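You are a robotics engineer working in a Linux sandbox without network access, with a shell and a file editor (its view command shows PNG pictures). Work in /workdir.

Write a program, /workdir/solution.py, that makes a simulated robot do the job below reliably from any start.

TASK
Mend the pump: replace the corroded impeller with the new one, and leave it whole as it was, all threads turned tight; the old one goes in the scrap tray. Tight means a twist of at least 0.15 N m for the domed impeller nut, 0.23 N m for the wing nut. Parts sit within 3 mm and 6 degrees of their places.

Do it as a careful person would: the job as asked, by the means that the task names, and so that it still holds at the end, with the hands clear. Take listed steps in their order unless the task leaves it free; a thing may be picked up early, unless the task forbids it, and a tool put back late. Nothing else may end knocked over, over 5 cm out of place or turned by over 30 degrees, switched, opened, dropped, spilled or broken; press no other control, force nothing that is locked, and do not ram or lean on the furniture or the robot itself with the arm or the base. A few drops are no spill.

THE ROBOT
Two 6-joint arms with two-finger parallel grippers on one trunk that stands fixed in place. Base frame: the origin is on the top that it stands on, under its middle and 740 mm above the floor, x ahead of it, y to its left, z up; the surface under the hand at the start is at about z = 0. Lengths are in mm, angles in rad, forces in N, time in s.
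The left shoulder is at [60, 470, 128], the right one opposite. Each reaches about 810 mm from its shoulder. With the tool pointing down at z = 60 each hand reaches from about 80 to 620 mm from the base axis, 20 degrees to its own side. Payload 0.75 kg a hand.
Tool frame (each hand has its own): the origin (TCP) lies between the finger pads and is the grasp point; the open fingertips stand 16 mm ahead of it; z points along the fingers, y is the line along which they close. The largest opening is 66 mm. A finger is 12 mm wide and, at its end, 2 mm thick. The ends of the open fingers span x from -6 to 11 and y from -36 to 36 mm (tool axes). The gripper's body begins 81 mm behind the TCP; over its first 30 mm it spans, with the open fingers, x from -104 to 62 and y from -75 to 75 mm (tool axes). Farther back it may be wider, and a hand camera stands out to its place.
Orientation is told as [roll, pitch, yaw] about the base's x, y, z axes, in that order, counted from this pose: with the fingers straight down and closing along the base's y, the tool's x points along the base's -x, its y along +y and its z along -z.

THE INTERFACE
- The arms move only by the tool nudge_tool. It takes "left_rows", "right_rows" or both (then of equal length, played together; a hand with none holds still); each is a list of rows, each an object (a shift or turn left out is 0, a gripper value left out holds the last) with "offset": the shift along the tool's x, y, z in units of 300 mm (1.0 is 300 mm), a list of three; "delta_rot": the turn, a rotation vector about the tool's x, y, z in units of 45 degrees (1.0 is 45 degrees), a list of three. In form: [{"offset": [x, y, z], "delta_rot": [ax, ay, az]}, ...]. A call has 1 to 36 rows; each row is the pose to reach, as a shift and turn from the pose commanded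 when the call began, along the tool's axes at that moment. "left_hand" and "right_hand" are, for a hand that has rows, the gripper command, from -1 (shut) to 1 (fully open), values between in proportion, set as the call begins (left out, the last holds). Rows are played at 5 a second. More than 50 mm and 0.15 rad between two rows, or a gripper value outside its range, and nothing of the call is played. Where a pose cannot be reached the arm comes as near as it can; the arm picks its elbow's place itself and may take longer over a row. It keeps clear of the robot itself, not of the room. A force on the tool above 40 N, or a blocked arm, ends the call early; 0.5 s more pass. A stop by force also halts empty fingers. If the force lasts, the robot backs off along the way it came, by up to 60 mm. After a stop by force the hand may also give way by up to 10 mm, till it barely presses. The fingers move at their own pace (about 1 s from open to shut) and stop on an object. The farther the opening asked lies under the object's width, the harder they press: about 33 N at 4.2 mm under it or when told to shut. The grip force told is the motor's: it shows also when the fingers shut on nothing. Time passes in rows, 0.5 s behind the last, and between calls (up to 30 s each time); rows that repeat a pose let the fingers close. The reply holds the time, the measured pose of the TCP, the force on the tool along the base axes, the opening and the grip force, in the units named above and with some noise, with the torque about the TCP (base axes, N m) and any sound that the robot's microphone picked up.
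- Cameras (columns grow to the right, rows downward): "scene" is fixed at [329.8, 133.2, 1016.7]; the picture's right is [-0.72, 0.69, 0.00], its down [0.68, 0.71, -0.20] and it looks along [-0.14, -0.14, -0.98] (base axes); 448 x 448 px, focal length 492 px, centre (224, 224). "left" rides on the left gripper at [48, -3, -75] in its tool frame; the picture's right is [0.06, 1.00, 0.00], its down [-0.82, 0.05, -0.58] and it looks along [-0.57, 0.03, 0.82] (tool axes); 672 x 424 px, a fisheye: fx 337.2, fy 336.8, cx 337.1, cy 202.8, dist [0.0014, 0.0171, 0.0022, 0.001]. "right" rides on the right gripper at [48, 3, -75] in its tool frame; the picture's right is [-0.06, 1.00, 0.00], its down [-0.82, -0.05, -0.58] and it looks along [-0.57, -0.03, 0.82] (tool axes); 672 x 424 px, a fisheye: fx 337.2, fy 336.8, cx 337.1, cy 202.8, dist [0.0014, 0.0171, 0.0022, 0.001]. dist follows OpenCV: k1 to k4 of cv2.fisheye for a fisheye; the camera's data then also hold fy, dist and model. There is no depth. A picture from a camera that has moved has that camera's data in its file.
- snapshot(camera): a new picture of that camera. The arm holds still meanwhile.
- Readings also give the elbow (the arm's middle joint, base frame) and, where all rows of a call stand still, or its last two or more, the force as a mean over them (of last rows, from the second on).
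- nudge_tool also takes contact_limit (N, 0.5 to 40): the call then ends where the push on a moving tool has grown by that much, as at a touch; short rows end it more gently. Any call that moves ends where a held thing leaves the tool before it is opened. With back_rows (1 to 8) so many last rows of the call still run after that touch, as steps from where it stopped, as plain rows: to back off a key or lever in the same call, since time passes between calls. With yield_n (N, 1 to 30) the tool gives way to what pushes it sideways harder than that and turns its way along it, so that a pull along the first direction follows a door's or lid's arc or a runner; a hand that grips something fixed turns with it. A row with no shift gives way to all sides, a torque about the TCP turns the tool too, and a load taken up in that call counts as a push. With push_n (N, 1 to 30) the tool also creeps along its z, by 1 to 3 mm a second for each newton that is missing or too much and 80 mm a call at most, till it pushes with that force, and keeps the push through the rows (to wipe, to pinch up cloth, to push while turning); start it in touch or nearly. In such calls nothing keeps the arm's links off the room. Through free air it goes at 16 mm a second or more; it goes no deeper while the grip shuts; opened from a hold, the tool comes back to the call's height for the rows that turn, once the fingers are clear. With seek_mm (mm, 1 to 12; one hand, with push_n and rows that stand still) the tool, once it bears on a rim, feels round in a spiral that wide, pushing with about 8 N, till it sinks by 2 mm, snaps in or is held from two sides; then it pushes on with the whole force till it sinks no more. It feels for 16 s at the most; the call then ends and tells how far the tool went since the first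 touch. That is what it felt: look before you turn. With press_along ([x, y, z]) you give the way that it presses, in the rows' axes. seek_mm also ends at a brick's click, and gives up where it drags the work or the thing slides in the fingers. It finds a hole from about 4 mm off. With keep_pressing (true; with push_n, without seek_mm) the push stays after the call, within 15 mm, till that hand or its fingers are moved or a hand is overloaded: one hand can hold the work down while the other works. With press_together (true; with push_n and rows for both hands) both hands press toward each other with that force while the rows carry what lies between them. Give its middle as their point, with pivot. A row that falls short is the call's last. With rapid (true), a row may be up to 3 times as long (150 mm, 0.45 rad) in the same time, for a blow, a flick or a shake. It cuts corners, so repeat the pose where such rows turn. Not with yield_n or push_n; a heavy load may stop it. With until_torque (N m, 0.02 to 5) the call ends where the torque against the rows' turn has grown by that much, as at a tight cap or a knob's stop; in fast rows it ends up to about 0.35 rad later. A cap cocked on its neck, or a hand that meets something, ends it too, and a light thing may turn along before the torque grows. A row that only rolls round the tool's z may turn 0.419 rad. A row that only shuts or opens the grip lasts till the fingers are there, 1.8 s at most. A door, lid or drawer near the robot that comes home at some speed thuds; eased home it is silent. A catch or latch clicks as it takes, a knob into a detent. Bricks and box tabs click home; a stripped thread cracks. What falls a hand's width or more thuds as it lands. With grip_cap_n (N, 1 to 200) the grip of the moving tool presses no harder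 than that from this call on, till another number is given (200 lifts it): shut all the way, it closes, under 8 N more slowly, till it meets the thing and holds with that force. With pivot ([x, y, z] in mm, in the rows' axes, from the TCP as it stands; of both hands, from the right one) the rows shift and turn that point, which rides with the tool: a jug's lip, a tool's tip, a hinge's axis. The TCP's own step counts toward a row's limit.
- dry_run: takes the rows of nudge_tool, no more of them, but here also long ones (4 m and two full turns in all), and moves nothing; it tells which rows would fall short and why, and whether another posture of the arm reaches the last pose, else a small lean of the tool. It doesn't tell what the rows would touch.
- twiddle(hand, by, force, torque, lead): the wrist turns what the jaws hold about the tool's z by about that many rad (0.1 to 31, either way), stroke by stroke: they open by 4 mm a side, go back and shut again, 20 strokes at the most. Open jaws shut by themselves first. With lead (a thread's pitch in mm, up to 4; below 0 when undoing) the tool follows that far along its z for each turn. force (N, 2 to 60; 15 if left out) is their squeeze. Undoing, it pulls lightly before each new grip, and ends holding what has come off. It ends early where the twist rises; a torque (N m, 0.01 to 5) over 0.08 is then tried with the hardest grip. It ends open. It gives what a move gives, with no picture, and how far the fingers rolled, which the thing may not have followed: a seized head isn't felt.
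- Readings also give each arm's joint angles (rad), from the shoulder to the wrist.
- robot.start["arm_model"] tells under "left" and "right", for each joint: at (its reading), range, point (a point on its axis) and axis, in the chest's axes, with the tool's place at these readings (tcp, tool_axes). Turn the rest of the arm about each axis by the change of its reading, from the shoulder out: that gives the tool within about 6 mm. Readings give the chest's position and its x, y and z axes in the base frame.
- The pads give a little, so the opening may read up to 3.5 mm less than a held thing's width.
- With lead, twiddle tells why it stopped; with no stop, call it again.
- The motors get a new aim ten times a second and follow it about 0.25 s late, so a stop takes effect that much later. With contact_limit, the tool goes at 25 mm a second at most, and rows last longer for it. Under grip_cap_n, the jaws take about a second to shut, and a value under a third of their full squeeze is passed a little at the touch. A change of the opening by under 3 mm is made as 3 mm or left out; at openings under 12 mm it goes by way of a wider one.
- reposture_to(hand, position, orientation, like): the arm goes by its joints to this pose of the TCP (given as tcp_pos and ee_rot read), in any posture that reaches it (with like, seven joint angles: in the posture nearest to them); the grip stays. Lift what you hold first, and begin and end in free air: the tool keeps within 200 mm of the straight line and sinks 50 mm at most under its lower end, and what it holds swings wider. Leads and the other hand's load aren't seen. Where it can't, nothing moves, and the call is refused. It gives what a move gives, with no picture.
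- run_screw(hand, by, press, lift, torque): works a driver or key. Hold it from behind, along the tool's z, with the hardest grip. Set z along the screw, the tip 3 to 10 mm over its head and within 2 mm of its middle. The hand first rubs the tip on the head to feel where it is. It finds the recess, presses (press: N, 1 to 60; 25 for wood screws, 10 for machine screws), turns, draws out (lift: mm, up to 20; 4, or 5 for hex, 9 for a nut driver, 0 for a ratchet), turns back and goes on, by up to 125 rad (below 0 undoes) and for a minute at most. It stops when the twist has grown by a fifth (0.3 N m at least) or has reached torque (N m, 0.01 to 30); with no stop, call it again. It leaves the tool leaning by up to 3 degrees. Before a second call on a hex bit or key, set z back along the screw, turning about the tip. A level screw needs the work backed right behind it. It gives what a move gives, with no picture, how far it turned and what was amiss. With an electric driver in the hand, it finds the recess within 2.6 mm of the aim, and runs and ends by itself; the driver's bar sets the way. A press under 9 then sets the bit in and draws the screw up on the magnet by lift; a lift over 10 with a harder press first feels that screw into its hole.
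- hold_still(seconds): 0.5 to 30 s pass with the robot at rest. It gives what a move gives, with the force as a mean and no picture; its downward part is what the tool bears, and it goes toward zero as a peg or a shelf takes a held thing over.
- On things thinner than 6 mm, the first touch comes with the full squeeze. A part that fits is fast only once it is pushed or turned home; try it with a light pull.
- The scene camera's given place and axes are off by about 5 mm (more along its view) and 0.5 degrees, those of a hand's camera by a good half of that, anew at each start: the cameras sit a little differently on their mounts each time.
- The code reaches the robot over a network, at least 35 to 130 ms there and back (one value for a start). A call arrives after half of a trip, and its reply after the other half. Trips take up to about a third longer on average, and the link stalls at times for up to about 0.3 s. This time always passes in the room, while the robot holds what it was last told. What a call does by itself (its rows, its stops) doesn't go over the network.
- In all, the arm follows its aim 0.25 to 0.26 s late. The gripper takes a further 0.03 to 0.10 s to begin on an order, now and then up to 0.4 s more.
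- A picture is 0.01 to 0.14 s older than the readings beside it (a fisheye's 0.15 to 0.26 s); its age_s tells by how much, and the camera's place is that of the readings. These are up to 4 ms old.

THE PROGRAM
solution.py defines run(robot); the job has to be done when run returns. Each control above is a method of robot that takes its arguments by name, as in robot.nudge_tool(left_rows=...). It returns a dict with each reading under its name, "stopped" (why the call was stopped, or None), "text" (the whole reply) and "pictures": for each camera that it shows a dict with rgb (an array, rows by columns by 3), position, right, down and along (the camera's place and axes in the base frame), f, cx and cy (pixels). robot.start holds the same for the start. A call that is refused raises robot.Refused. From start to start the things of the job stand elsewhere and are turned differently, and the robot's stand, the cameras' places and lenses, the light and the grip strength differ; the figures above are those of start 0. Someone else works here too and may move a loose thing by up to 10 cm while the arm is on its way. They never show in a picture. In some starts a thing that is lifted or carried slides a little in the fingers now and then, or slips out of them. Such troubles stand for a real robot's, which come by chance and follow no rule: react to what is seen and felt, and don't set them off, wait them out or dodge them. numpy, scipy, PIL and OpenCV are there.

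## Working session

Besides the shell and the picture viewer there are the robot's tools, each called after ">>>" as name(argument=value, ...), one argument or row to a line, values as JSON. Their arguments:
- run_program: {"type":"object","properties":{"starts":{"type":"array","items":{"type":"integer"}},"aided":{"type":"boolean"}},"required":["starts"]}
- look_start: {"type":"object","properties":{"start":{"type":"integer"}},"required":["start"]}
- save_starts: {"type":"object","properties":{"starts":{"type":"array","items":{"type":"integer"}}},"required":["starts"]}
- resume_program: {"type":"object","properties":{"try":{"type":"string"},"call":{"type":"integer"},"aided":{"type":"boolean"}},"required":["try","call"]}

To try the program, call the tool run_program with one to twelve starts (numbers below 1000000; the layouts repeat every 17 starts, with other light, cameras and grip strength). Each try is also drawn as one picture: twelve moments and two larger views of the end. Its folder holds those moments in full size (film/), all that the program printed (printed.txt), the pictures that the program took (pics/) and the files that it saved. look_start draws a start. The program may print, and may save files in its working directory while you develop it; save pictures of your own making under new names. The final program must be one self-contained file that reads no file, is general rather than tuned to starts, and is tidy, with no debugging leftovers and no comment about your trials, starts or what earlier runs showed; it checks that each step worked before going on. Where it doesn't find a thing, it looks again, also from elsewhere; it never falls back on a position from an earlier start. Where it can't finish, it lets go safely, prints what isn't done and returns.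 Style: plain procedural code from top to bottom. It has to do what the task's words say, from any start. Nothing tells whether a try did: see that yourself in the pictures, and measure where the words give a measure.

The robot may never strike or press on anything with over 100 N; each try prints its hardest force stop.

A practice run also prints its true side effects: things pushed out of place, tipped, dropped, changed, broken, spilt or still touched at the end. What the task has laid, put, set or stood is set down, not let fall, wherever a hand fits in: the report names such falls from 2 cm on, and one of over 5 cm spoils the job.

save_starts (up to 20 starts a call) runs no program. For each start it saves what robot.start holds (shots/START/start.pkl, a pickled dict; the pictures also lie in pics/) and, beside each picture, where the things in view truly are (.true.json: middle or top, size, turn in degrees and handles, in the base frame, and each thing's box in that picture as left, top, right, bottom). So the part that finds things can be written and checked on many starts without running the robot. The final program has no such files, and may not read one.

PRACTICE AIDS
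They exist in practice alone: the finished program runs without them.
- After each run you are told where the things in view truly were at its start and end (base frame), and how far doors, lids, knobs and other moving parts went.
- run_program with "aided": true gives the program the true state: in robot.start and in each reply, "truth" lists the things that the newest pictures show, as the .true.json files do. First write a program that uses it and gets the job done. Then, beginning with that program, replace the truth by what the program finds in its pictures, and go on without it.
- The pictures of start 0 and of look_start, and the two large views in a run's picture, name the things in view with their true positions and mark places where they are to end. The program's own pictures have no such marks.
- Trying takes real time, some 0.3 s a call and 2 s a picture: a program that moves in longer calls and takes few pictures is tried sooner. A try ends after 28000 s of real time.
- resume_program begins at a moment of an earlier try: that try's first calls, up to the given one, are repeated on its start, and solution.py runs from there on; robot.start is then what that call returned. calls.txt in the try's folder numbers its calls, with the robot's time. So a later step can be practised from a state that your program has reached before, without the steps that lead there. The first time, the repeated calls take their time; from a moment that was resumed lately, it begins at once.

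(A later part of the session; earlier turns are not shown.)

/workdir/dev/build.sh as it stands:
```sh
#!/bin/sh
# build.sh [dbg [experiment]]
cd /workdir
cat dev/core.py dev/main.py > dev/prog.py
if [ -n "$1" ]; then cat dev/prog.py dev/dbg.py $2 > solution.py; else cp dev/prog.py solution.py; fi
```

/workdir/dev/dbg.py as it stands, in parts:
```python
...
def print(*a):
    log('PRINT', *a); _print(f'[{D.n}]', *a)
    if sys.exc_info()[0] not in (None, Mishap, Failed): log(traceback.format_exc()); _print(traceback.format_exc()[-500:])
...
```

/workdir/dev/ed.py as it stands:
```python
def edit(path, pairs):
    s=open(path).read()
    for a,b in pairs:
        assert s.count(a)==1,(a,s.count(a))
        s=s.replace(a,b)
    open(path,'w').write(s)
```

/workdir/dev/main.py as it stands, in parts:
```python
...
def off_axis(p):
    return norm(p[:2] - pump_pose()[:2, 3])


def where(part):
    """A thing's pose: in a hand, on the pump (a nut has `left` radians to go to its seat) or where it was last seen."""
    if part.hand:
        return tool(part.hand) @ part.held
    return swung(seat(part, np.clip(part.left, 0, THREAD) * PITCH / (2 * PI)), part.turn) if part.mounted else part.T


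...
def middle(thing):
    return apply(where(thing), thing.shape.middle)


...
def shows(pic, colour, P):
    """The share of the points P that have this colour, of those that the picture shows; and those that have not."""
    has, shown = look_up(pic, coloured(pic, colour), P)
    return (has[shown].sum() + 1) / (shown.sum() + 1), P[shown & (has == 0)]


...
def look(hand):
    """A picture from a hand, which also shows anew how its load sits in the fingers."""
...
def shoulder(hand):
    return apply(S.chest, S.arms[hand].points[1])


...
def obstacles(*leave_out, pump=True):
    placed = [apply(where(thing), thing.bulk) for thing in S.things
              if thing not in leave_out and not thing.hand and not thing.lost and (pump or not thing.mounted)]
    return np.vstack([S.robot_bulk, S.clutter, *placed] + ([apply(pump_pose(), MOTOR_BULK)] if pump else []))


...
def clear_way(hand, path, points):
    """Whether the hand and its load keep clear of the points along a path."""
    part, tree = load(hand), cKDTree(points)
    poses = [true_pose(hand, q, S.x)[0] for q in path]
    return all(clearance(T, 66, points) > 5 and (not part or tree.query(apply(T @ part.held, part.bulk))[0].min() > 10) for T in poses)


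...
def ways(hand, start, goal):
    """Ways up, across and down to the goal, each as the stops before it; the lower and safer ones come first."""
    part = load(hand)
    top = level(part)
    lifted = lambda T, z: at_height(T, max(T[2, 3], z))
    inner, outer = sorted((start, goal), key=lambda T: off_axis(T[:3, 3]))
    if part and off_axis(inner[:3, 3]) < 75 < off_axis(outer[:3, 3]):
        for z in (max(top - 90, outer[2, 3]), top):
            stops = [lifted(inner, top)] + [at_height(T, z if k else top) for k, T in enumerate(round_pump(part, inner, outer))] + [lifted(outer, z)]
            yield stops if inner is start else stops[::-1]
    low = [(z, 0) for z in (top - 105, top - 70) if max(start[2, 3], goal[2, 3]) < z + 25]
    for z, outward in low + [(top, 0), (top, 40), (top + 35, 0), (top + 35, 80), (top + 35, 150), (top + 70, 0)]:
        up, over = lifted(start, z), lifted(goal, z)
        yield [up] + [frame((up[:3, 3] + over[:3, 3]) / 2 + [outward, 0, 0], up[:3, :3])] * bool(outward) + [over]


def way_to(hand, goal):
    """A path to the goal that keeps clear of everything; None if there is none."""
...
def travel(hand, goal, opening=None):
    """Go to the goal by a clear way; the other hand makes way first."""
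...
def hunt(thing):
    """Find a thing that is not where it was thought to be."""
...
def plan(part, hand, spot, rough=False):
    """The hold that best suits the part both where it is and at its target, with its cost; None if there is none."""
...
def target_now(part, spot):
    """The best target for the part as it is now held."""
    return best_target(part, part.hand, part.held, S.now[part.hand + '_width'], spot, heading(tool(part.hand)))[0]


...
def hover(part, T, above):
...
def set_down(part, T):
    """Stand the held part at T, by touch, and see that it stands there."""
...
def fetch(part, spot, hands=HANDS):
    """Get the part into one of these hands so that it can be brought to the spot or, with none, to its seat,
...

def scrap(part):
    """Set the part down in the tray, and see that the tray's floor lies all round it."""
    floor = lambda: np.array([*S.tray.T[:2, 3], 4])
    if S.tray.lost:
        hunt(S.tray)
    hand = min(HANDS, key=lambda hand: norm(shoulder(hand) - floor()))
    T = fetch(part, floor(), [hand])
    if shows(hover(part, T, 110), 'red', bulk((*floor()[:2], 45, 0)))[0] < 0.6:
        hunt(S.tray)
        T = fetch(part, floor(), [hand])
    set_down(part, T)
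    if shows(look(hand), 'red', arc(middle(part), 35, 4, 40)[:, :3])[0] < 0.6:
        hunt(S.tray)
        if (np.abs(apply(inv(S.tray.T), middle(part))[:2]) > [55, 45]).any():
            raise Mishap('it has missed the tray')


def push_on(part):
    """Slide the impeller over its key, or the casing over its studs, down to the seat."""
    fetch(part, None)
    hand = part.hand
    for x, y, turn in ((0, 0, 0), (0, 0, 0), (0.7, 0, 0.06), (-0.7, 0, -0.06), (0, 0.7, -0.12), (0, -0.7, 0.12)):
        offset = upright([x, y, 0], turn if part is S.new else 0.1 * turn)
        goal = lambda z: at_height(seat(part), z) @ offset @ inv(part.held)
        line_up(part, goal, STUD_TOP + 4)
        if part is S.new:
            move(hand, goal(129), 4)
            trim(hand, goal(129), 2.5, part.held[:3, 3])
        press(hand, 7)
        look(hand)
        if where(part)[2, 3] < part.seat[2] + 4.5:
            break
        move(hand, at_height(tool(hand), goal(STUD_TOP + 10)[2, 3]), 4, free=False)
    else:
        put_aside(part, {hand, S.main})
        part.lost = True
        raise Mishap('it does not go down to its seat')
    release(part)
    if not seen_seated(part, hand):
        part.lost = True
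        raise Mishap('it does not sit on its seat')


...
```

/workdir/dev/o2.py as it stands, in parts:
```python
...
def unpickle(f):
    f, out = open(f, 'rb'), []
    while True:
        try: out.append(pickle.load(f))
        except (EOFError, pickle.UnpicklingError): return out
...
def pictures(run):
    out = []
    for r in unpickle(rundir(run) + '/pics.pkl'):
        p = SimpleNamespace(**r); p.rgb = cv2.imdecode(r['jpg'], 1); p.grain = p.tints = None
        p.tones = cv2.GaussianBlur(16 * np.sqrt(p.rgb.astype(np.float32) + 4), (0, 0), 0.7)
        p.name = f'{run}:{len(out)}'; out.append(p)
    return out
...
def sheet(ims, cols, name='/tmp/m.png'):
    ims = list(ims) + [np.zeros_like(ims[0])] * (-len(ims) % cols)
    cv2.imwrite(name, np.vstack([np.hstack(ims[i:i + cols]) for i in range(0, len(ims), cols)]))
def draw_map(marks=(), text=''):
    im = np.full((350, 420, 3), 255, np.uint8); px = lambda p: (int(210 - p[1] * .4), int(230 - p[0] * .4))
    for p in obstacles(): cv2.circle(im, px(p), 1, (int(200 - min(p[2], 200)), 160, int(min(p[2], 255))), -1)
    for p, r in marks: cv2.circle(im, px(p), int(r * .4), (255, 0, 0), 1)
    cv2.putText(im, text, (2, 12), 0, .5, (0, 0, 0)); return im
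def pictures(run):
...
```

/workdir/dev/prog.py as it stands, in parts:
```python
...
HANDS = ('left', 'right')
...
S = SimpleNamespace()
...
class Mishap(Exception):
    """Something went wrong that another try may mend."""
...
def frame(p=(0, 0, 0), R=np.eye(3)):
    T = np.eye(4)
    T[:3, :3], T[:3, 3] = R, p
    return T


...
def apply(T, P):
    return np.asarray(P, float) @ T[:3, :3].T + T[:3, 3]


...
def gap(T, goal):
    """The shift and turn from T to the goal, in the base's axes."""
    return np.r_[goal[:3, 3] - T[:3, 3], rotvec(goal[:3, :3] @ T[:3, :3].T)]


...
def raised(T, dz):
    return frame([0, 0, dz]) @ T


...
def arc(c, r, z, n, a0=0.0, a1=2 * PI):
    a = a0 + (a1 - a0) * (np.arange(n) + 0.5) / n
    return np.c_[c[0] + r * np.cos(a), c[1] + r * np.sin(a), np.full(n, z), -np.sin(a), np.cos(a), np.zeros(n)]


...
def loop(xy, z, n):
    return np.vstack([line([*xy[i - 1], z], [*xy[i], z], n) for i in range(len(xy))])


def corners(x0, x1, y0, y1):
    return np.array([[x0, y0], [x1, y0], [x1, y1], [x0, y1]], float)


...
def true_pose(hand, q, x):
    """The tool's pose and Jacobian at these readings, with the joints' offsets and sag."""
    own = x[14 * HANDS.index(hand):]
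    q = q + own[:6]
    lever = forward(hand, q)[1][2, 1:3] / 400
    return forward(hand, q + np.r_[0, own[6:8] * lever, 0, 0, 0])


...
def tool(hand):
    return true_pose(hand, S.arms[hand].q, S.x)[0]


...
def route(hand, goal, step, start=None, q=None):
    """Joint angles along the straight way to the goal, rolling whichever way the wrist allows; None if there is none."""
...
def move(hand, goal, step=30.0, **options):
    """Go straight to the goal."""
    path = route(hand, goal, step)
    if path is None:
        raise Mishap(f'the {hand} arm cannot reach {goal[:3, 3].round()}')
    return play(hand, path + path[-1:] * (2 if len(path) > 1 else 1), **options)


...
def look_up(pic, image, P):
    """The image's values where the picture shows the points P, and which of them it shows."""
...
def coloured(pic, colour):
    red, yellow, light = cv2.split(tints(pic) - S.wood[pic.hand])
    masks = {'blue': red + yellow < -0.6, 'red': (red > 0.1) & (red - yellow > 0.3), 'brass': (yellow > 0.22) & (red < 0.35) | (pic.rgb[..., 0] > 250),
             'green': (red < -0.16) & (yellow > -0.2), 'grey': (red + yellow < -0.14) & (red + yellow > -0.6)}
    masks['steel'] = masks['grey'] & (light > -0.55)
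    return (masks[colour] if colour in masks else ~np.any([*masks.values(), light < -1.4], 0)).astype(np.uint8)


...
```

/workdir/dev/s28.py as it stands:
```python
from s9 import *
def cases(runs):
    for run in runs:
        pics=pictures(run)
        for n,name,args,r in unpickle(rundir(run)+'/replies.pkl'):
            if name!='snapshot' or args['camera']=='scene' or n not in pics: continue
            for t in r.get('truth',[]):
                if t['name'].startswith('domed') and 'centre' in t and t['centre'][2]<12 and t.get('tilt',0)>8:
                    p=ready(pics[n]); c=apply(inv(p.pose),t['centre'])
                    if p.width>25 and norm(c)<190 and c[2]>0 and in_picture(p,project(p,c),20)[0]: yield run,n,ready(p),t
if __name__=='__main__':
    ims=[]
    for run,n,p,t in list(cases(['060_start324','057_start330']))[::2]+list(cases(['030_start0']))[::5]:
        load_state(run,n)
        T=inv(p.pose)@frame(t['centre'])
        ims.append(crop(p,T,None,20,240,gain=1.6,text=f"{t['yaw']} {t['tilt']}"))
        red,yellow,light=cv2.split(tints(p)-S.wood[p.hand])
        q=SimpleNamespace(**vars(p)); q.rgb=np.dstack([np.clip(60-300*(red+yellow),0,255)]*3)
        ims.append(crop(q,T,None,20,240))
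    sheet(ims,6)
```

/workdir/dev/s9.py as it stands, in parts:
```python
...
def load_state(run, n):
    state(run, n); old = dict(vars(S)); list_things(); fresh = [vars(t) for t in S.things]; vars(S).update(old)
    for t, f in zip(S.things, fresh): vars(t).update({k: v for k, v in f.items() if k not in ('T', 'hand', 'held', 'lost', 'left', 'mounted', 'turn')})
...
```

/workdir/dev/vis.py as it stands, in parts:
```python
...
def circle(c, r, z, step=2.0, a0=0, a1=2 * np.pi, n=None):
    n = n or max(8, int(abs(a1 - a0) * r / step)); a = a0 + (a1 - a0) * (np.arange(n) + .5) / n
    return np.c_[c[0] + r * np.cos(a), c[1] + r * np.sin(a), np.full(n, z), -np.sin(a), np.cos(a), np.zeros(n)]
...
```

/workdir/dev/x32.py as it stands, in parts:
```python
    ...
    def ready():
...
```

```bash
cd /workdir/dev; cat > s46.py <<'EOF'
from s28 import *
runs = sorted(glob.glob('/workdir/runs/097_*') + glob.glob('/workdir/runs/067_*') + glob.glob('/workdir/runs/095_*'))
ims = []
for rd in runs:
    run = rd.split('/')[-1]
    pics = pictures(run); st = {s[1]: s for s in unpickle(rd + '/states.pkl')}
    if 6 not in st and 99 not in st: continue
    end = st.get(6, st[99]); vars(S).update(end[2])
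    row = []
    for n, p in pics.items():
        if st[5][0] <= n <= end[0] and p.hand and norm(p.tool[:2, 3] - S.tray.T[:2, 3]) < 40:
            p = ready(p); P = arc(S.tray.T[:2, 3], 55, 4, 60)[:, :3]
            has, shown = look_up(p, coloured(p, 'red'), P)
            row.append(f'{n}: z{p.tool[2,3]:.0f} {has[shown].sum()}/{shown.sum()}')
            if (run, n) in (('097_start364', 309), ('095_start352', 363), ('095_start352', 362)):
                ims += [p.rgb[::-1, ::-1, ::-1][::-1, ::-1], np.dstack([255 * coloured(p, 'red')] * 3)]
    print(run, *row, sep=' | ')
sheet(ims, 2)
EOF
python s46.py
```

```text
067_start348 | 302: z143 14/29 | 304: z48 26/31 | 311: z65 37/37 | 312: z65 37/37
067_start349 | 315: z144 17/30 | 317: z49 27/31 | 324: z67 37/37 | 325: z67 37/37
067_start350 | 304: z147 13/29 | 306: z48 25/27 | 313: z66 34/34 | 314: z66 34/34
067_start351
067_start352 | 341: z146 16/35 | 343: z47 30/30 | 350: z64 35/35 | 351: z64 35/35
067_start353 | 296: z146 17/31 | 298: z47 28/31 | 305: z66 38/38 | 306: z66 38/38
067_start354 | 307: z147 23/40 | 309: z47 28/28 | 316: z71 36/36 | 317: z71 36/36
067_start355 | 308: z142 16/30 | 310: z48 25/30 | 317: z64 37/37 | 318: z65 37/37
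067_start356 | 283: z145 13/27 | 285: z48 28/29 | 292: z65 36/36 | 293: z65 36/36
067_start357 | 291: z144 18/30 | 293: z45 32/33 | 300: z64 38/38 | 301: z64 38/38
067_start358 | 331: z144 17/31 | 333: z48 29/33 | 340: z63 39/39 | 341: z63 39/39
067_start359 | 294: z141 18/37 | 296: z50 30/31 | 303: z65 37/37 | 304: z65 37/37
095_start352 | 353: z147 26/26 | 355: z49 21/37 | 362: z64 29/40 | 363: z65 29/40 | 365: z223 60/60
097_start360 | 308: z142 16/30 | 310: z49 27/31 | 317: z64 37/37 | 318: z64 37/37
097_start361 | 293: z145 14/29 | 295: z51 26/30 | 302: z66 38/38 | 303: z66 37/37
097_start362 | 288: z142 15/31 | 290: z52 27/31 | 297: z66 38/38 | 298: z66 37/37
097_start363 | 289: z145 13/27 | 291: z49 25/29 | 298: z65 35/35 | 299: z65 35/35
097_start364 | 309: z141 29/41 | 311: z224 36/60 | 313: z47 40/40 | 320: z57 37/37 | 321: z57 38/38
097_start365 | 332: z144 14/29 | 334: z48 28/30 | 341: z66 37/37 | 342: z66 37/37
097_start366 | 287: z145 14/28 | 289: z49 27/31 | 296: z64 35/35 | 297: z64 35/35
097_start367 | 328: z143 14/29 | 330: z47 26/28 | 337: z64 34/34 | 338: z64 34/34
097_start368 | 312: z68 36/36 | 314: z85 40/40 | 316: z54 36/36 | 319: z36 31/31 | 322: z144 27/46 | 324: z50 33/33 | 331: z69 39/39 | 332: z69 39/39
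097_start369 | 317: z142 15/34 | 319: z51 28/28 | 326: z66 35/35 | 327: z66 35/35
097_start370 | 300: z147 15/28 | 302: z48 26/31 | 309: z64 37/37 | 310: z64 37/37
097_start371 | 321: z148 26/42 | 323: z47 30/30 | 330: z68 36/36 | 331: z68 36/36
```

View /tmp/m.png

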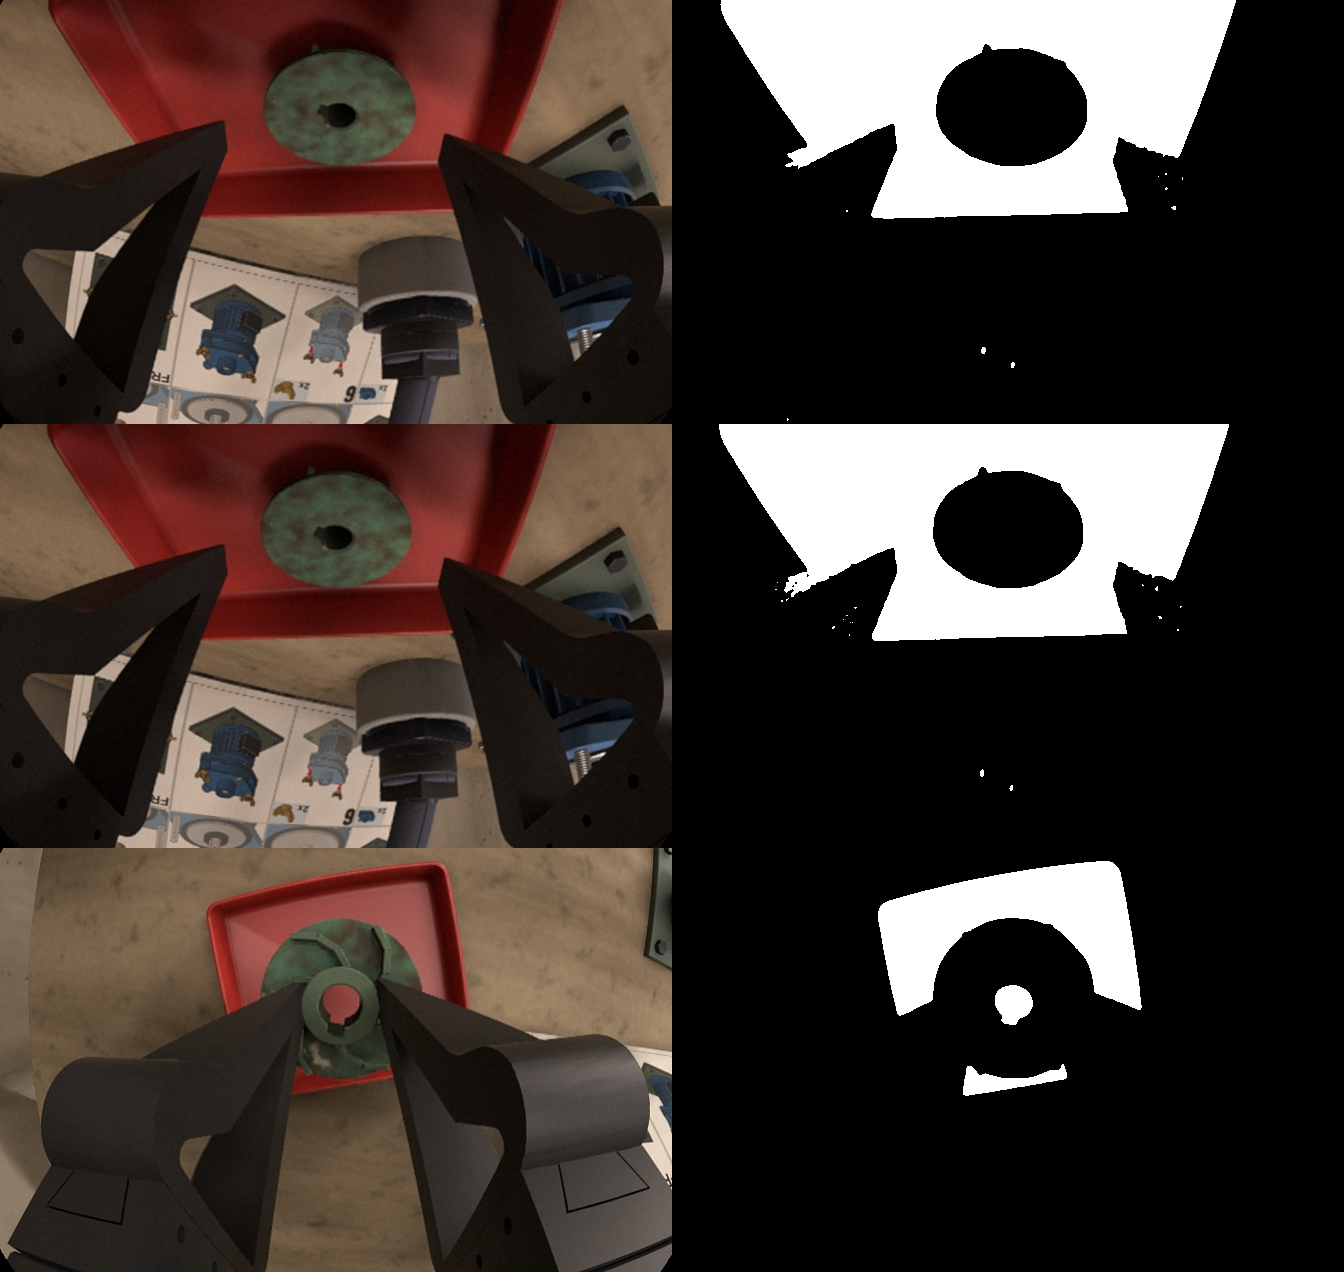

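```bash
cd /workdir/dev; sed -i "s/has, shown = look_up(p, coloured(p, 'red'), P)/has, shown = look_up(p, coloured(p, 'bare'), P)/" s46.py; python s46.py
cat > /tmp/e.py <<'EOF'
import sys; sys.path.insert(0, '/workdir/dev')
from ed import edit
src = open('/workdir/dev/main.py').read()
old = src[src.index('def scrap(part):'):src.index('def push_on(part):')]
edit('/workdir/dev/main.py', [
(old, '''def over_the_wall(hand, goal):
    """Come down beside the tray and go in level to the goal, so that the load never hangs high over it."""
    start, points = tool(hand), obstacles()
    shifts = loop(corners(-107, 107, -97, 97), 0, 7)[:, :3] @ S.tray.T[:3, :3].T
    beside = [frame(shift) @ goal for shift in shifts] * bool(norm(gap(start, goal)[:2]) > 90)
    for T in sorted(beside, key=lambda T: norm(gap(start, T)[:2])):
        down = off_axis(T[:3, 3]) > 112 and way_to(hand, T)
        across = down and route(hand, goal, 25, T, down[-1])
        if across and clear_way(hand, down[-1:] + across[:2], points):
            travel(hand, T)
            return move(hand, goal, 25)


def check_tray(pic):
    if shows(pic, 'bare', arc(S.tray.T[:2, 3], 55, 4, 60)[:, :3])[0] > 0.25:
        S.tray.lost = True
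        raise Mishap('the tray is not where it was')


def scrap(part):
    """Set the part down in the tray, and see that it lies there."""
    if S.tray.lost:
        hunt(S.tray)
    floor = np.array([*S.tray.T[:2, 3], 4])
    hand = min(HANDS, key=lambda hand: norm(shoulder(hand) - floor))
    T = fetch(part, floor, [hand])
    over_the_wall(hand, raised(T, 41) @ inv(part.held))
    check_tray(hover(part, T, 38))
    set_down(part, T)
    check_tray(look(hand))
    if (np.abs(apply(inv(S.tray.T), middle(part))[:2]) > [55, 45]).any():
        raise Mishap('it has missed the tray')


'''),
])
EOF
python /tmp/e.py; ./build.sh dbg
```

```text
067_start348 | 302: z143 6/29 | 304: z48 1/31 | 311: z65 0/37 | 312: z65 0/37
067_start349 | 315: z144 1/30 | 317: z49 0/31 | 324: z67 0/37 | 325: z67 0/37
067_start350 | 304: z147 2/29 | 306: z48 0/27 | 313: z66 0/34 | 314: z66 0/34
067_start351
067_start352 | 341: z146 1/35 | 343: z47 0/30 | 350: z64 0/35 | 351: z64 0/35
067_start353 | 296: z146 1/31 | 298: z47 1/31 | 305: z66 0/38 | 306: z66 0/38
067_start354 | 307: z147 1/40 | 309: z47 0/28 | 316: z71 0/36 | 317: z71 0/36
067_start355 | 308: z142 1/30 | 310: z48 1/30 | 317: z64 0/37 | 318: z65 0/37
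067_start356 | 283: z145 3/27 | 285: z48 1/29 | 292: z65 0/36 | 293: z65 0/36
067_start357 | 291: z144 3/30 | 293: z45 1/33 | 300: z64 0/38 | 301: z64 0/38
067_start358 | 331: z144 2/31 | 333: z48 2/33 | 340: z63 0/39 | 341: z63 0/39
067_start359 | 294: z141 2/37 | 296: z50 1/31 | 303: z65 0/37 | 304: z65 0/37
095_start352 | 353: z147 0/26 | 355: z49 2/37 | 362: z64 1/40 | 363: z65 1/40 | 365: z223 0/60
097_start360 | 308: z142 1/30 | 310: z49 2/31 | 317: z64 0/37 | 318: z64 0/37
097_start361 | 293: z145 6/29 | 295: z51 3/30 | 302: z66 0/38 | 303: z66 0/37
097_start362 | 288: z142 1/31 | 290: z52 0/31 | 297: z66 0/38 | 298: z66 0/37
097_start363 | 289: z145 0/27 | 291: z49 1/29 | 298: z65 0/35 | 299: z65 0/35
097_start364 | 309: z141 2/41 | 311: z224 1/60 | 313: z47 0/40 | 320: z57 0/37 | 321: z57 0/38
097_start365 | 332: z144 1/29 | 334: z48 0/30 | 341: z66 0/37 | 342: z66 0/37
097_start366 | 287: z145 1/28 | 289: z49 1/31 | 296: z64 0/35 | 297: z64 0/35
097_start367 | 328: z143 2/29 | 330: z47 2/28 | 337: z64 0/34 | 338: z64 0/34
097_start368 | 312: z68 0/36 | 314: z85 0/40 | 316: z54 0/36 | 319: z36 0/31 | 322: z144 2/46 | 324: z50 0/33 | 331: z69 0/39 | 332: z69 0/39
097_start369 | 317: z142 3/34 | 319: z51 0/28 | 326: z66 0/35 | 327: z66 0/35
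097_start370 | 300: z147 3/28 | 302: z48 1/31 | 309: z64 0/37 | 310: z64 0/37
097_start371 | 321: z148 1/42 | 323: z47 0/30 | 330: z68 0/36 | 331: z68 0/36
```

```bash
cd /workdir/dev; sed -i 's/for z in (top - 105, top - 70) if/for z in (top - 112, top - 70) if/' main.py; ./build.sh dbg; cat > s47.py <<'EOF'
from s28 import *
np.set_printoptions(precision=0, suppress=True)
runs = sorted(glob.glob('/workdir/runs/097_*') + glob.glob('/workdir/runs/067_*') + glob.glob('/workdir/runs/061_*'))
trace = []
def fake_play(hand, path, free=True, **o):
    trace.extend(true_pose(hand, q, S.x)[0] @ S.old.held for q in path); S.arms[hand].q = path[-1]
prog.play = fake_play
ims = []
for rd in runs:
    run = rd.split('/')[-1]
    st = {s[1]: s for s in unpickle(rd + '/states.pkl')}
    if 5 not in st: continue
    load_state(run, st[5][0]); part = S.old; trace.clear()
    floor = np.array([*S.tray.T[:2, 3], 4]); hand = min(HANDS, key=lambda hand: norm(shoulder(hand) - floor))
    hold, _ = plan(part, hand, floor)
    if hold is None: print(run, 'no direct plan'); continue
    T0 = raised(where(part) @ hold.T, 31)
    S.arms[hand].q = way_to(hand, T0)[-1]; part.hand, part.held, part.mounted = hand, inv(hold.T), False
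    S.now = {hand + '_width': 22}
    T = target_now(part, floor); t0 = time.time()
    over_the_wall(hand, raised(T, 41) @ inv(part.held))
    if not trace: print(run, 'NO WAY'); continue
    P = np.array([t[:3, 3] for t in trace]); Q = apply(inv(S.tray.T), P)
    out = np.maximum(abs(Q[:, 0]) - 75, abs(Q[:, 1]) - 65)
    print(run, hand, f'{time.time() - t0:.1f}s rows {len(P)} nearest high point outside the tray by {out[P[:, 2] > 54].min():.0f}; length {norm(np.diff(P, axis=0), axis=1).sum():.0f}')
    im = draw_map(text=run)
    for p in P: cv2.circle(im, (int(210 - p[1] * .4), int(230 - p[0] * .4)), 2, (0, 0, 255) if p[2] > 54 else (255, 0, 0), -1)
    ims.append(im[60:300, 40:380])
sheet(ims[-17:], 4)
EOF
python s47.py
```

```text
061_start336 right 0.3s rows 42 nearest high point outside the tray by 32; length 1101
061_start337 right 0.2s rows 23 nearest high point outside the tray by 32; length 397
061_start338 right 0.2s rows 36 nearest high point outside the tray by 32; length 1074
061_start339 left 0.2s rows 45 nearest high point outside the tray by 32; length 1176
061_start340 left 0.3s rows 55 nearest high point outside the tray by 32; length 1051
061_start341 right 0.4s rows 61 nearest high point outside the tray by 32; length 1209
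061_start342 left 0.3s rows 52 nearest high point outside the tray by 32; length 1144
061_start343 right 0.3s rows 43 nearest high point outside the tray by 32; length 1087
061_start344 right 0.3s rows 42 nearest high point outside the tray by 32; length 1103
061_start345 right 0.4s rows 41 nearest high point outside the tray by 32; length 1153
061_start346 right 0.3s rows 43 nearest high point outside the tray by 32; length 1076
061_start347 right 0.4s rows 53 nearest high point outside the tray by 32; length 1142
067_start348 right 0.2s rows 24 nearest high point outside the tray by 32; length 404
067_start349 left 0.2s rows 23 nearest high point outside the tray by 25; length 350
067_start350 right 0.2s rows 29 nearest high point outside the tray by 32; length 423
067_start351 left 0.2s rows 24 nearest high point outside the tray by 17; length 398
067_start352 left 0.1s rows 21 nearest high point outside the tray by -1; length 348
067_start353 right 0.3s rows 27 nearest high point outside the tray by 32; length 500
067_start354 right 0.2s rows 24 nearest high point outside the tray by 32; length 400
067_start355 right 0.2s rows 22 nearest high point outside the tray by 32; length 364
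067_start356 left 0.2s rows 34 nearest high point outside the tray by 32; length 420
067_start357 left 0.2s rows 22 nearest high point outside the tray by 32; length 336
067_start358 right 0.3s rows 34 nearest high point outside the tray by 32; length 423
067_start359 left 0.2s rows 23 nearest high point outside the tray by 32; length 356
097_start360 right 0.2s rows 29 nearest high point outside the tray by 32; length 380
097_start361 right 0.2s rows 28 nearest high point outside the tray by 32; length 403
097_start362 right 0.2s rows 29 nearest high point outside the tray by 32; length 398
097_start363 right 0.2s rows 29 nearest high point outside the tray by 32; length 372
097_start364 right 0.3s rows 33 nearest high point outside the tray by 32; length 428
097_start365 right 0.2s rows 24 nearest high point outside the tray by 32; length 404
097_start366 left 0.2s rows 23 nearest high point outside the tray by 24; length 352
097_start367 right 0.2s rows 29 nearest high point outside the tray by 32; length 423
097_start368 left 0.2s rows 23 nearest high point outside the tray by 15; length 354
097_start369 left 0.1s rows 21 nearest high point outside the tray by -2; length 350
097_start370 right 0.2s rows 27 nearest high point outside the tray by 32; length 499
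097_start371 right 0.2s rows 24 nearest high point outside the tray by 32; length 398
```

View /tmp/m.png

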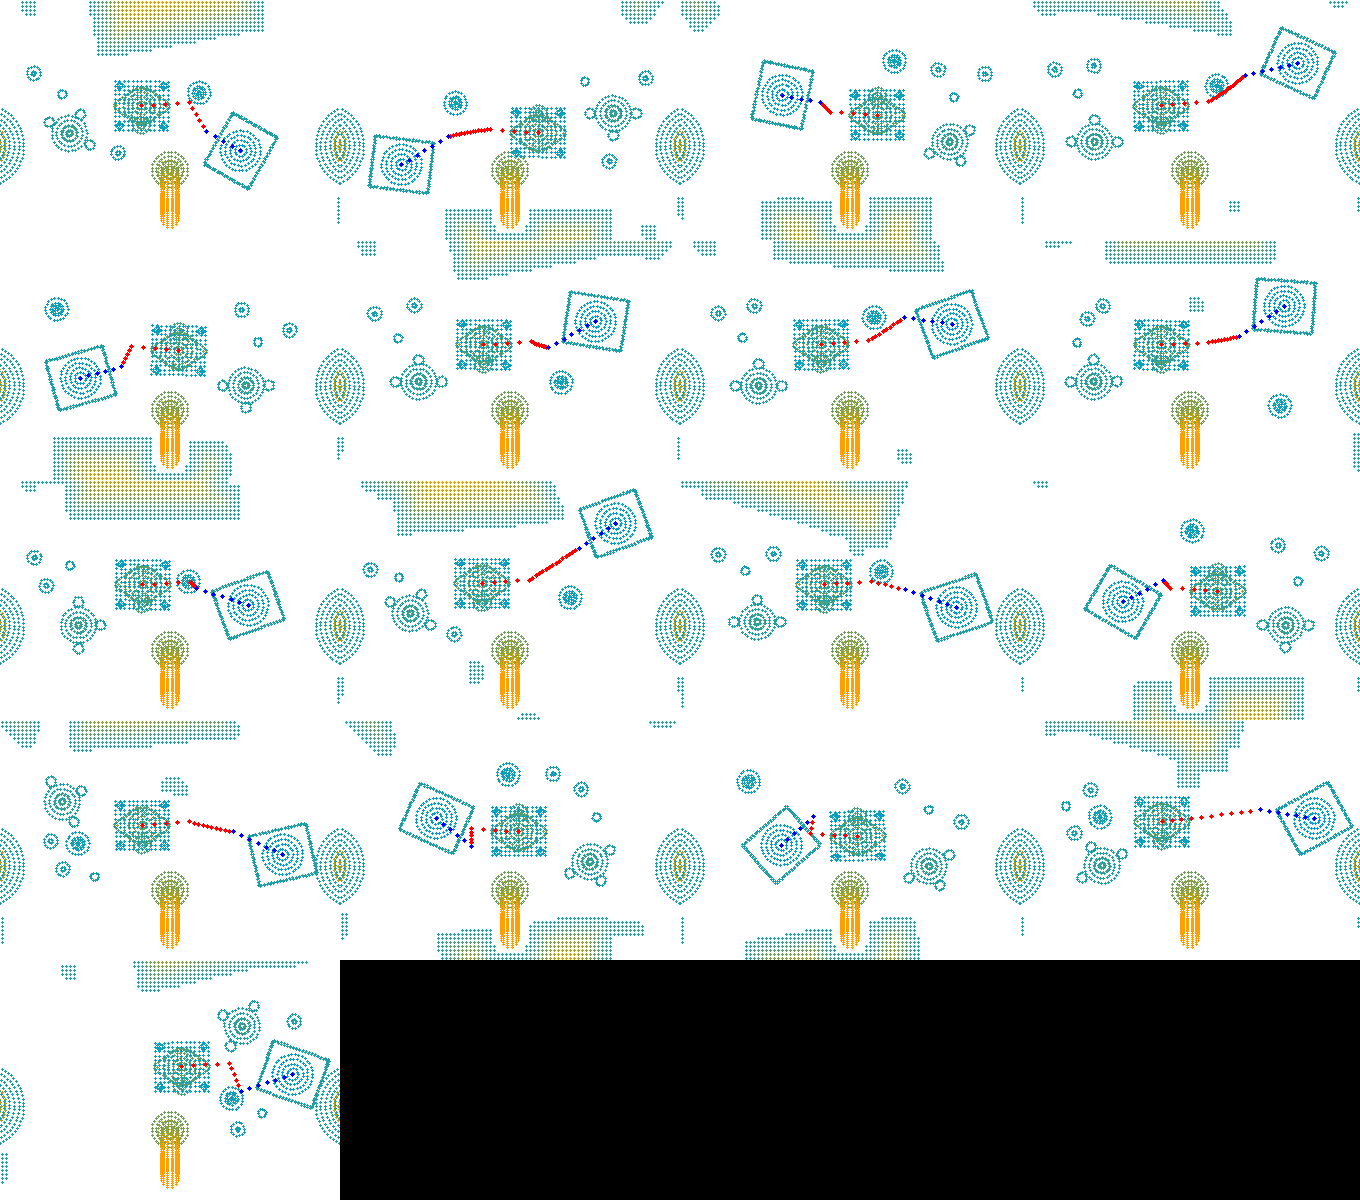

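```bash
cd /workdir/dev; ./build.sh dbg
```

```text
(no output)
```

>>> run_program(
  starts=[372,373,374,375,376,377,378,379,380,381,382,383],
  aided=true,
)

```text
start 372: the program ran to its end; ended at 1403 s after 756 calls; force stops 0; side effects: none; picture: runs/098_start372/film.png
truly, at the start (base frame, mm): new impeller middle [197.0, -77.0, 10.0], turned 7.0 degrees; blue pump casing middle [172.0, 70.0, 125.0], turned -90.0 degrees; domed impeller nut middle [160.0, 70.0, 136.0], turned -90.0 degrees; wing nut middle [160.0, 128.0, 138.0], turned -90.0 degrees; wing nut middle [160.0, 12.0, 138.0], turned -90.0 degrees; scrap top [50.0, -182.0, 4.0], turned -29.0 degrees; pump leaflet middle [410.0, -13.0, 133.0], turned -80.0 degrees; twenty tooth gear middle [400.0, 350.0, 10.0], turned -82.0 degrees
truly, at the end (base frame, mm): blue pump casing middle [171.0, 70.0, 125.0], turned -90.0 degrees; domed impeller nut middle [160.0, 70.0, 136.0], turned 129.0 degrees; wing nut middle [160.0, 128.0, 138.0], turned -21.0 degrees; wing nut middle [160.0, 12.0, 138.0], turned -160.0 degrees; corroded impeller middle [54.0, -180.0, 14.0], turned -120.0 degrees; scrap top [50.0, -182.0, 4.0], turned -29.0 degrees; twenty tooth gear middle [400.0, 350.0, 10.0], turned -82.0 degrees
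[220] Mishap: the casing has slipped out of the fingers.
[366] Mishap: the new impeller has slid in the fingers.
[550] Mishap: the wing nut has slipped out of the fingers.
[567] Mishap: the wing nut has slipped out of the fingers.
[756] The pump is mended.
end t 1403.3 calls 756 cpu 124

start 373: the program ran to its end; ended at 1359 s after 738 calls; force stops 0; side effects: none; picture: runs/098_start373/film.png
truly, at the start (base frame, mm): new impeller middle [162.0, 134.0, 10.0], turned 163.0 degrees; blue pump casing middle [78.0, -70.0, 125.0], turned 90.0 degrees; domed impeller nut middle [90.0, -70.0, 136.0], turned 90.0 degrees; wing nut middle [90.0, -128.0, 138.0], turned 90.0 degrees; wing nut middle [90.0, -12.0, 138.0], turned 90.0 degrees; scrap top [11.0, 268.0, 4.0], turned 83.0 degrees; scrap tray middle [11.0, 268.0, 16.0], turned 83.0 degrees
truly, at the end (base frame, mm): new impeller middle [90.0, -70.0, 117.0], turned 88.0 degrees; blue pump casing middle [78.0, -70.0, 125.0], turned 90.0 degrees; domed impeller nut middle [90.0, -70.0, 136.0], turned 128.0 degrees; wing nut middle [90.0, -128.0, 138.0], turned 113.0 degrees; wing nut middle [90.0, -12.0, 138.0], turned 112.0 degrees; corroded impeller middle [20.0, 269.0, 14.0], turned 124.0 degrees; scrap top [11.0, 267.0, 4.0], turned 83.0 degrees; scrap tray middle [11.0, 267.0, 16.0], turned 83.0 degrees
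[259] Mishap: the domed nut has slipped out of the fingers.
[738] The pump is mended.
end t 1358.8 calls 738 cpu 122

start 374: the program ran to its end; ended at 1219 s after 660 calls; force stops 0; side effects: none; picture: runs/098_start374/film.png
truly, at the start (base frame, mm): new impeller middle [273.0, -111.0, 10.0], turned -17.0 degrees; blue pump casing middle [128.0, -70.0, 125.0], turned 90.0 degrees; domed impeller nut middle [140.0, -70.0, 136.0], turned 90.0 degrees; wing nut middle [140.0, -128.0, 138.0], turned 90.0 degrees; wing nut middle [140.0, -12.0, 138.0], turned 90.0 degrees; scrap top [191.0, 166.0, 4.0], turned 168.0 degrees; scrap tray middle [191.0, 166.0, 16.0], turned 168.0 degrees
truly, at the end (base frame, mm): blue pump casing middle [128.0, -70.0, 125.0], turned 90.0 degrees; wing nut middle [140.0, -128.0, 138.0], turned -79.0 degrees; corroded impeller middle [191.0, 165.0, 14.0], turned 120.0 degrees; scrap top [191.0, 166.0, 4.0], turned 168.0 degrees; scrap tray middle [191.0, 166.0, 16.0], turned 168.0 degrees
[290] Mishap: the corroded impeller has slipped out of the fingers.
[660] The pump is mended.
end t 1219.2 calls 660 cpu 88

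start 375: the program ran to its end; ended at 1272 s after 696 calls; force stops 0; side effects: none; picture: runs/098_start375/film.png
truly, at the start (base frame, mm): new impeller middle [209.0, -68.0, 10.0], turned 82.0 degrees; blue pump casing middle [171.0, 70.0, 125.0], turned -90.0 degrees; domed impeller nut middle [160.0, 70.0, 136.0], turned -90.0 degrees; wing nut middle [160.0, 128.0, 138.0], turned -90.0 degrees; wing nut middle [160.0, 12.0, 138.0], turned -90.0 degrees; corroded impeller middle [160.0, 70.0, 117.0], turned -90.0 degrees; scrap top [262.0, -269.0, 4.0], turned -115.0 degrees; pump leaflet middle [464.0, 76.0, 133.0], turned -100.0 degrees; scrap tray middle [262.0, -269.0, 16.0], turned -115.0 degrees; twenty tooth gear middle [400.0, 350.0, 10.0], turned -82.0 degrees
truly, at the end (base frame, mm): blue pump casing middle [172.0, 69.0, 125.0], turned -90.0 degrees; domed impeller nut middle [160.0, 70.0, 136.0], turned 21.0 degrees; wing nut middle [160.0, 128.0, 138.0], turned 42.0 degrees; wing nut middle [160.0, 12.0, 138.0], turned -159.0 degrees; corroded impeller middle [262.0, -272.0, 14.0], turned -34.0 degrees; scrap top [262.0, -269.0, 4.0], turned -115.0 degrees; twenty tooth gear middle [400.0, 350.0, 10.0], turned -82.0 degrees; scrap tray middle [262.0, -269.0, 16.0], turned -115.0 degrees; pump leaflet middle [464.0, 76.0, 133.0], turned -100.0 degrees
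[696] The pump is mended.
end t 1271.6 calls 696 cpu 88

start 376: the program ran to its end; ended at 1244 s after 697 calls; force stops 0; side effects: none; picture: runs/098_start376/film.png
truly, at the start (base frame, mm): new impeller middle [239.0, 283.0, 10.0], turned 107.0 degrees; blue pump casing middle [128.0, -20.0, 125.0], turned 90.0 degrees; domed impeller nut middle [140.0, -20.0, 136.0], turned 90.0 degrees; wing nut middle [140.0, -78.0, 138.0], turned 90.0 degrees; wing nut middle [140.0, 38.0, 138.0], turned 90.0 degrees; scrap top [67.0, 224.0, 4.0], turned 106.0 degrees; scrap tray middle [67.0, 224.0, 16.0], turned 106.0 degrees
truly, at the end (base frame, mm): new impeller middle [140.0, -20.0, 117.0], turned 89.0 degrees; blue pump casing middle [128.0, -21.0, 125.0], turned 90.0 degrees; domed impeller nut middle [140.0, -20.0, 136.0], turned -128.0 degrees; wing nut middle [140.0, -78.0, 138.0], turned -67.0 degrees; wing nut middle [140.0, 38.0, 138.0], turned -49.0 degrees; corroded impeller middle [75.0, 227.0, 14.0], turned 62.0 degrees; scrap top [67.0, 223.0, 4.0], turned 106.0 degrees; scrap tray middle [67.0, 223.0, 16.0], turned 106.0 degrees
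[697] The pump is mended.
end t 1243.6 calls 697 cpu 88

start 377: the program ran to its end; ended at 1269 s after 692 calls; force stops 0; side effects: none; picture: runs/098_start377/film.png
truly, at the start (base frame, mm): new impeller middle [39.0, -188.0, 10.0], turned 55.0 degrees; blue pump casing middle [171.0, 70.0, 125.0], turned -90.0 degrees; domed impeller nut middle [160.0, 70.0, 136.0], turned -90.0 degrees; wing nut middle [160.0, 128.0, 138.0], turned -90.0 degrees; wing nut middle [160.0, 12.0, 138.0], turned -90.0 degrees; corroded impeller middle [160.0, 70.0, 117.0], turned -90.0 degrees; scrap top [220.0, -208.0, 4.0], turned -98.0 degrees; pump leaflet middle [447.0, -51.0, 133.0], turned -79.0 degrees; scrap tray middle [220.0, -208.0, 16.0], turned -98.0 degrees; twenty tooth gear middle [400.0, 350.0, 10.0], turned -82.0 degrees
truly, at the end (base frame, mm): blue pump casing middle [171.0, 70.0, 125.0], turned -90.0 degrees; domed impeller nut middle [160.0, 70.0, 136.0], turned 84.0 degrees; wing nut middle [160.0, 128.0, 138.0], turned -143.0 degrees; wing nut middle [160.0, 12.0, 138.0], turned -158.0 degrees; corroded impeller middle [215.0, -210.0, 14.0], turned -148.0 degrees; scrap top [220.0, -208.0, 4.0], turned -98.0 degrees; twenty tooth gear middle [400.0, 350.0, 10.0], turned -82.0 degrees; scrap tray middle [220.0, -208.0, 16.0], turned -98.0 degrees; pump leaflet middle [447.0, -51.0, 133.0], turned -79.0 degrees
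[692] The pump is mended.
end t 1269.3 calls 692 cpu 86

start 378: the program ran to its end; ended at 1250 s after 654 calls; force stops 0; side effects: none; picture: runs/098_start378/film.png
truly, at the start (base frame, mm): new impeller middle [221.0, -57.0, 10.0], turned -38.0 degrees; blue pump casing middle [172.0, 70.0, 125.0], turned -90.0 degrees; domed impeller nut middle [160.0, 70.0, 136.0], turned -90.0 degrees; wing nut middle [160.0, 128.0, 138.0], turned -90.0 degrees; wing nut middle [160.0, 12.0, 138.0], turned -90.0 degrees; scrap top [205.0, -252.0, 4.0], turned -71.0 degrees; pump leaflet middle [449.0, -28.0, 133.0], turned -95.0 degrees; scrap tray middle [205.0, -252.0, 16.0], turned -71.0 degrees; twenty tooth gear middle [400.0, 350.0, 10.0], turned -82.0 degrees
truly, at the end (base frame, mm): blue pump casing middle [172.0, 69.0, 125.0], turned -90.0 degrees; domed impeller nut middle [160.0, 70.0, 136.0], turned 25.0 degrees; wing nut middle [160.0, 128.0, 138.0], turned 28.0 degrees; wing nut middle [160.0, 12.0, 138.0], turned 20.0 degrees; corroded impeller middle [209.0, -253.0, 14.0], turned -148.0 degrees; scrap top [205.0, -252.0, 4.0], turned -71.0 degrees; twenty tooth gear middle [400.0, 350.0, 10.0], turned -82.0 degrees; scrap tray middle [205.0, -252.0, 16.0], turned -71.0 degrees
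[654] The pump is mended.
end t 1249.9 calls 654 cpu 89

start 379: the program ran to its end; ended at 1249 s after 686 calls; force stops 0; side effects: none; picture: runs/098_start379/film.png
truly, at the start (base frame, mm): new impeller middle [19.0, -229.0, 10.0], turned -128.0 degrees; blue pump casing middle [171.0, 70.0, 125.0], turned -90.0 degrees; domed impeller nut middle [160.0, 70.0, 136.0], turned -90.0 degrees; wing nut middle [160.0, 128.0, 138.0], turned -90.0 degrees; wing nut middle [160.0, 12.0, 138.0], turned -90.0 degrees; corroded impeller middle [160.0, 70.0, 117.0], turned -90.0 degrees; scrap top [261.0, -236.0, 4.0], turned -94.0 degrees; pump leaflet middle [458.0, 12.0, 133.0], turned -89.0 degrees; scrap tray middle [261.0, -236.0, 16.0], turned -94.0 degrees; twenty tooth gear middle [400.0, 350.0, 10.0], turned -82.0 degrees
truly, at the end (base frame, mm): blue pump casing middle [172.0, 70.0, 125.0], turned -90.0 degrees; domed impeller nut middle [160.0, 70.0, 136.0], turned 25.0 degrees; wing nut middle [160.0, 128.0, 138.0], turned -152.0 degrees; wing nut middle [160.0, 12.0, 138.0], turned 23.0 degrees; corroded impeller middle [262.0, -234.0, 14.0], turned -151.0 degrees; scrap top [261.0, -236.0, 4.0], turned -94.0 degrees; twenty tooth gear middle [400.0, 350.0, 10.0], turned -82.0 degrees; scrap tray middle [261.0, -236.0, 16.0], turned -94.0 degrees
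[210] Mishap: the casing has slipped out of the fingers.
[686] The pump is mended.
end t 1248.6 calls 686 cpu 98

start 380: the program ran to its end; ended at 1302 s after 705 calls; force stops 1, the hardest at 40 N; side effects: none; picture: runs/098_start380/film.png
truly, at the start (base frame, mm): new impeller middle [174.0, -48.0, 10.0], turned 167.0 degrees; blue pump casing middle [172.0, 70.0, 125.0], turned -90.0 degrees; domed impeller nut middle [160.0, 70.0, 136.0], turned -90.0 degrees; wing nut middle [160.0, 128.0, 138.0], turned -90.0 degrees; wing nut middle [160.0, 12.0, 138.0], turned -90.0 degrees; corroded impeller middle [160.0, 70.0, 117.0], turned -90.0 degrees; scrap top [111.0, -201.0, 4.0], turned -68.0 degrees; pump leaflet middle [416.0, 44.0, 133.0], turned -89.0 degrees; scrap tray middle [111.0, -201.0, 16.0], turned -68.0 degrees; twenty tooth gear middle [400.0, 350.0, 10.0], turned -82.0 degrees
truly, at the end (base frame, mm): blue pump casing middle [172.0, 70.0, 125.0], turned -90.0 degrees; domed impeller nut middle [160.0, 70.0, 136.0], turned -52.0 degrees; wing nut middle [160.0, 128.0, 138.0], turned -168.0 degrees; wing nut middle [160.0, 12.0, 138.0], turned 174.0 degrees; corroded impeller middle [107.0, -196.0, 14.0], turned -123.0 degrees; scrap top [111.0, -201.0, 4.0], turned -68.0 degrees; twenty tooth gear middle [400.0, 350.0, 10.0], turned -82.0 degrees; scrap tray middle [111.0, -201.0, 16.0], turned -68.0 degrees; pump leaflet middle [416.0, 44.0, 133.0], turned -89.0 degrees
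[369] Mishap: stopped in row 2 (left hand): the force on the tool passed its limit at 40 N (the readings are from after the stop); the commanded pose is now the measured one.
[705] The pump is mended.
end t 1302.1 calls 705 cpu 87

start 381: the program ran to its end; ended at 1220 s after 648 calls; force stops 0; side effects: none; picture: runs/098_start381/film.png
truly, at the start (base frame, mm): new impeller middle [123.0, -147.0, 10.0], turned 71.0 degrees; blue pump casing middle [172.0, 70.0, 125.0], turned -90.0 degrees; domed impeller nut middle [160.0, 70.0, 136.0], turned -90.0 degrees; wing nut middle [160.0, 128.0, 138.0], turned -90.0 degrees; wing nut middle [160.0, 12.0, 138.0], turned -90.0 degrees; corroded impeller middle [160.0, 70.0, 117.0], turned -90.0 degrees; scrap top [308.0, -256.0, 4.0], turned -70.0 degrees; pump leaflet middle [394.0, 83.0, 133.0], turned -84.0 degrees; scrap tray middle [308.0, -256.0, 16.0], turned -70.0 degrees
truly, at the end (base frame, mm): blue pump casing middle [172.0, 71.0, 125.0], turned -89.0 degrees; domed impeller nut middle [160.0, 70.0, 136.0], turned -37.0 degrees; wing nut middle [160.0, 128.0, 138.0], turned 28.0 degrees; wing nut middle [160.0, 12.0, 138.0], turned -144.0 degrees; corroded impeller middle [317.0, -256.0, 14.0], turned -1.0 degrees; scrap top [308.0, -256.0, 4.0], turned -70.0 degrees; scrap tray middle [308.0, -256.0, 16.0], turned -70.0 degrees; pump leaflet middle [400.0, 82.0, 133.0], turned -83.0 degrees
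[648] The pump is mended.
end t 1220.1 calls 648 cpu 95

start 382: the program ran to its end; ended at 1247 s after 646 calls; force stops 0; side effects: none; picture: runs/098_start382/film.png
truly, at the start (base frame, mm): new impeller middle [190.0, -77.0, 10.0], turned 130.0 degrees; blue pump casing middle [172.0, 70.0, 125.0], turned -90.0 degrees; domed impeller nut middle [160.0, 70.0, 136.0], turned -90.0 degrees; wing nut middle [160.0, 128.0, 138.0], turned -90.0 degrees; wing nut middle [160.0, 12.0, 138.0], turned -90.0 degrees; corroded impeller middle [160.0, 70.0, 117.0], turned -90.0 degrees; scrap top [104.0, -259.0, 4.0], turned 108.0 degrees; pump leaflet middle [405.0, 79.0, 133.0], turned -109.0 degrees; scrap tray middle [104.0, -259.0, 16.0], turned 108.0 degrees; twenty tooth gear middle [400.0, 350.0, 10.0], turned -82.0 degrees
truly, at the end (base frame, mm): blue pump casing middle [172.0, 69.0, 125.0], turned -90.0 degrees; domed impeller nut middle [160.0, 70.0, 136.0], turned -53.0 degrees; wing nut middle [160.0, 128.0, 138.0], turned 13.0 degrees; wing nut middle [160.0, 12.0, 138.0], turned -144.0 degrees; corroded impeller middle [112.0, -259.0, 14.0], turned -125.0 degrees; scrap top [104.0, -259.0, 4.0], turned 108.0 degrees; twenty tooth gear middle [400.0, 350.0, 10.0], turned -82.0 degrees; scrap tray middle [104.0, -259.0, 16.0], turned 108.0 degrees; pump leaflet middle [405.0, 79.0, 133.0], turned -109.0 degrees
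[646] The pump is mended.
end t 1246.9 calls 646 cpu 91

start 383: the program ran to its end; ended at 1306 s after 689 calls; force stops 0; side effects: none; picture: runs/098_start383/film.png
truly, at the start (base frame, mm): new impeller middle [295.0, -5.0, 10.0], turned 155.0 degrees; blue pump casing middle [128.0, -70.0, 125.0], turned 90.0 degrees; domed impeller nut middle [140.0, -70.0, 136.0], turned 90.0 degrees; wing nut middle [140.0, -128.0, 138.0], turned 90.0 degrees; wing nut middle [140.0, -12.0, 138.0], turned 90.0 degrees; scrap top [112.0, 166.0, 4.0], turned 59.0 degrees; scrap tray middle [112.0, 166.0, 16.0], turned 59.0 degrees
truly, at the end (base frame, mm): shaft seal middle [140.0, -70.0, 103.0], turned 96.0 degrees; blue pump casing middle [129.0, -70.0, 125.0], turned 90.0 degrees; domed impeller nut middle [140.0, -70.0, 136.0], turned -126.0 degrees; wing nut middle [140.0, -128.0, 138.0], turned -68.0 degrees; wing nut middle [140.0, -12.0, 138.0], turned -73.0 degrees; corroded impeller middle [113.0, 163.0, 14.0], turned 152.0 degrees; scrap top [112.0, 166.0, 4.0], turned 59.0 degrees; scrap tray middle [112.0, 166.0, 16.0], turned 59.0 degrees
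[599] Mishap: the wing nut is not where it was.
[689] The pump is mended.
end t 1305.7 calls 689 cpu 98
```

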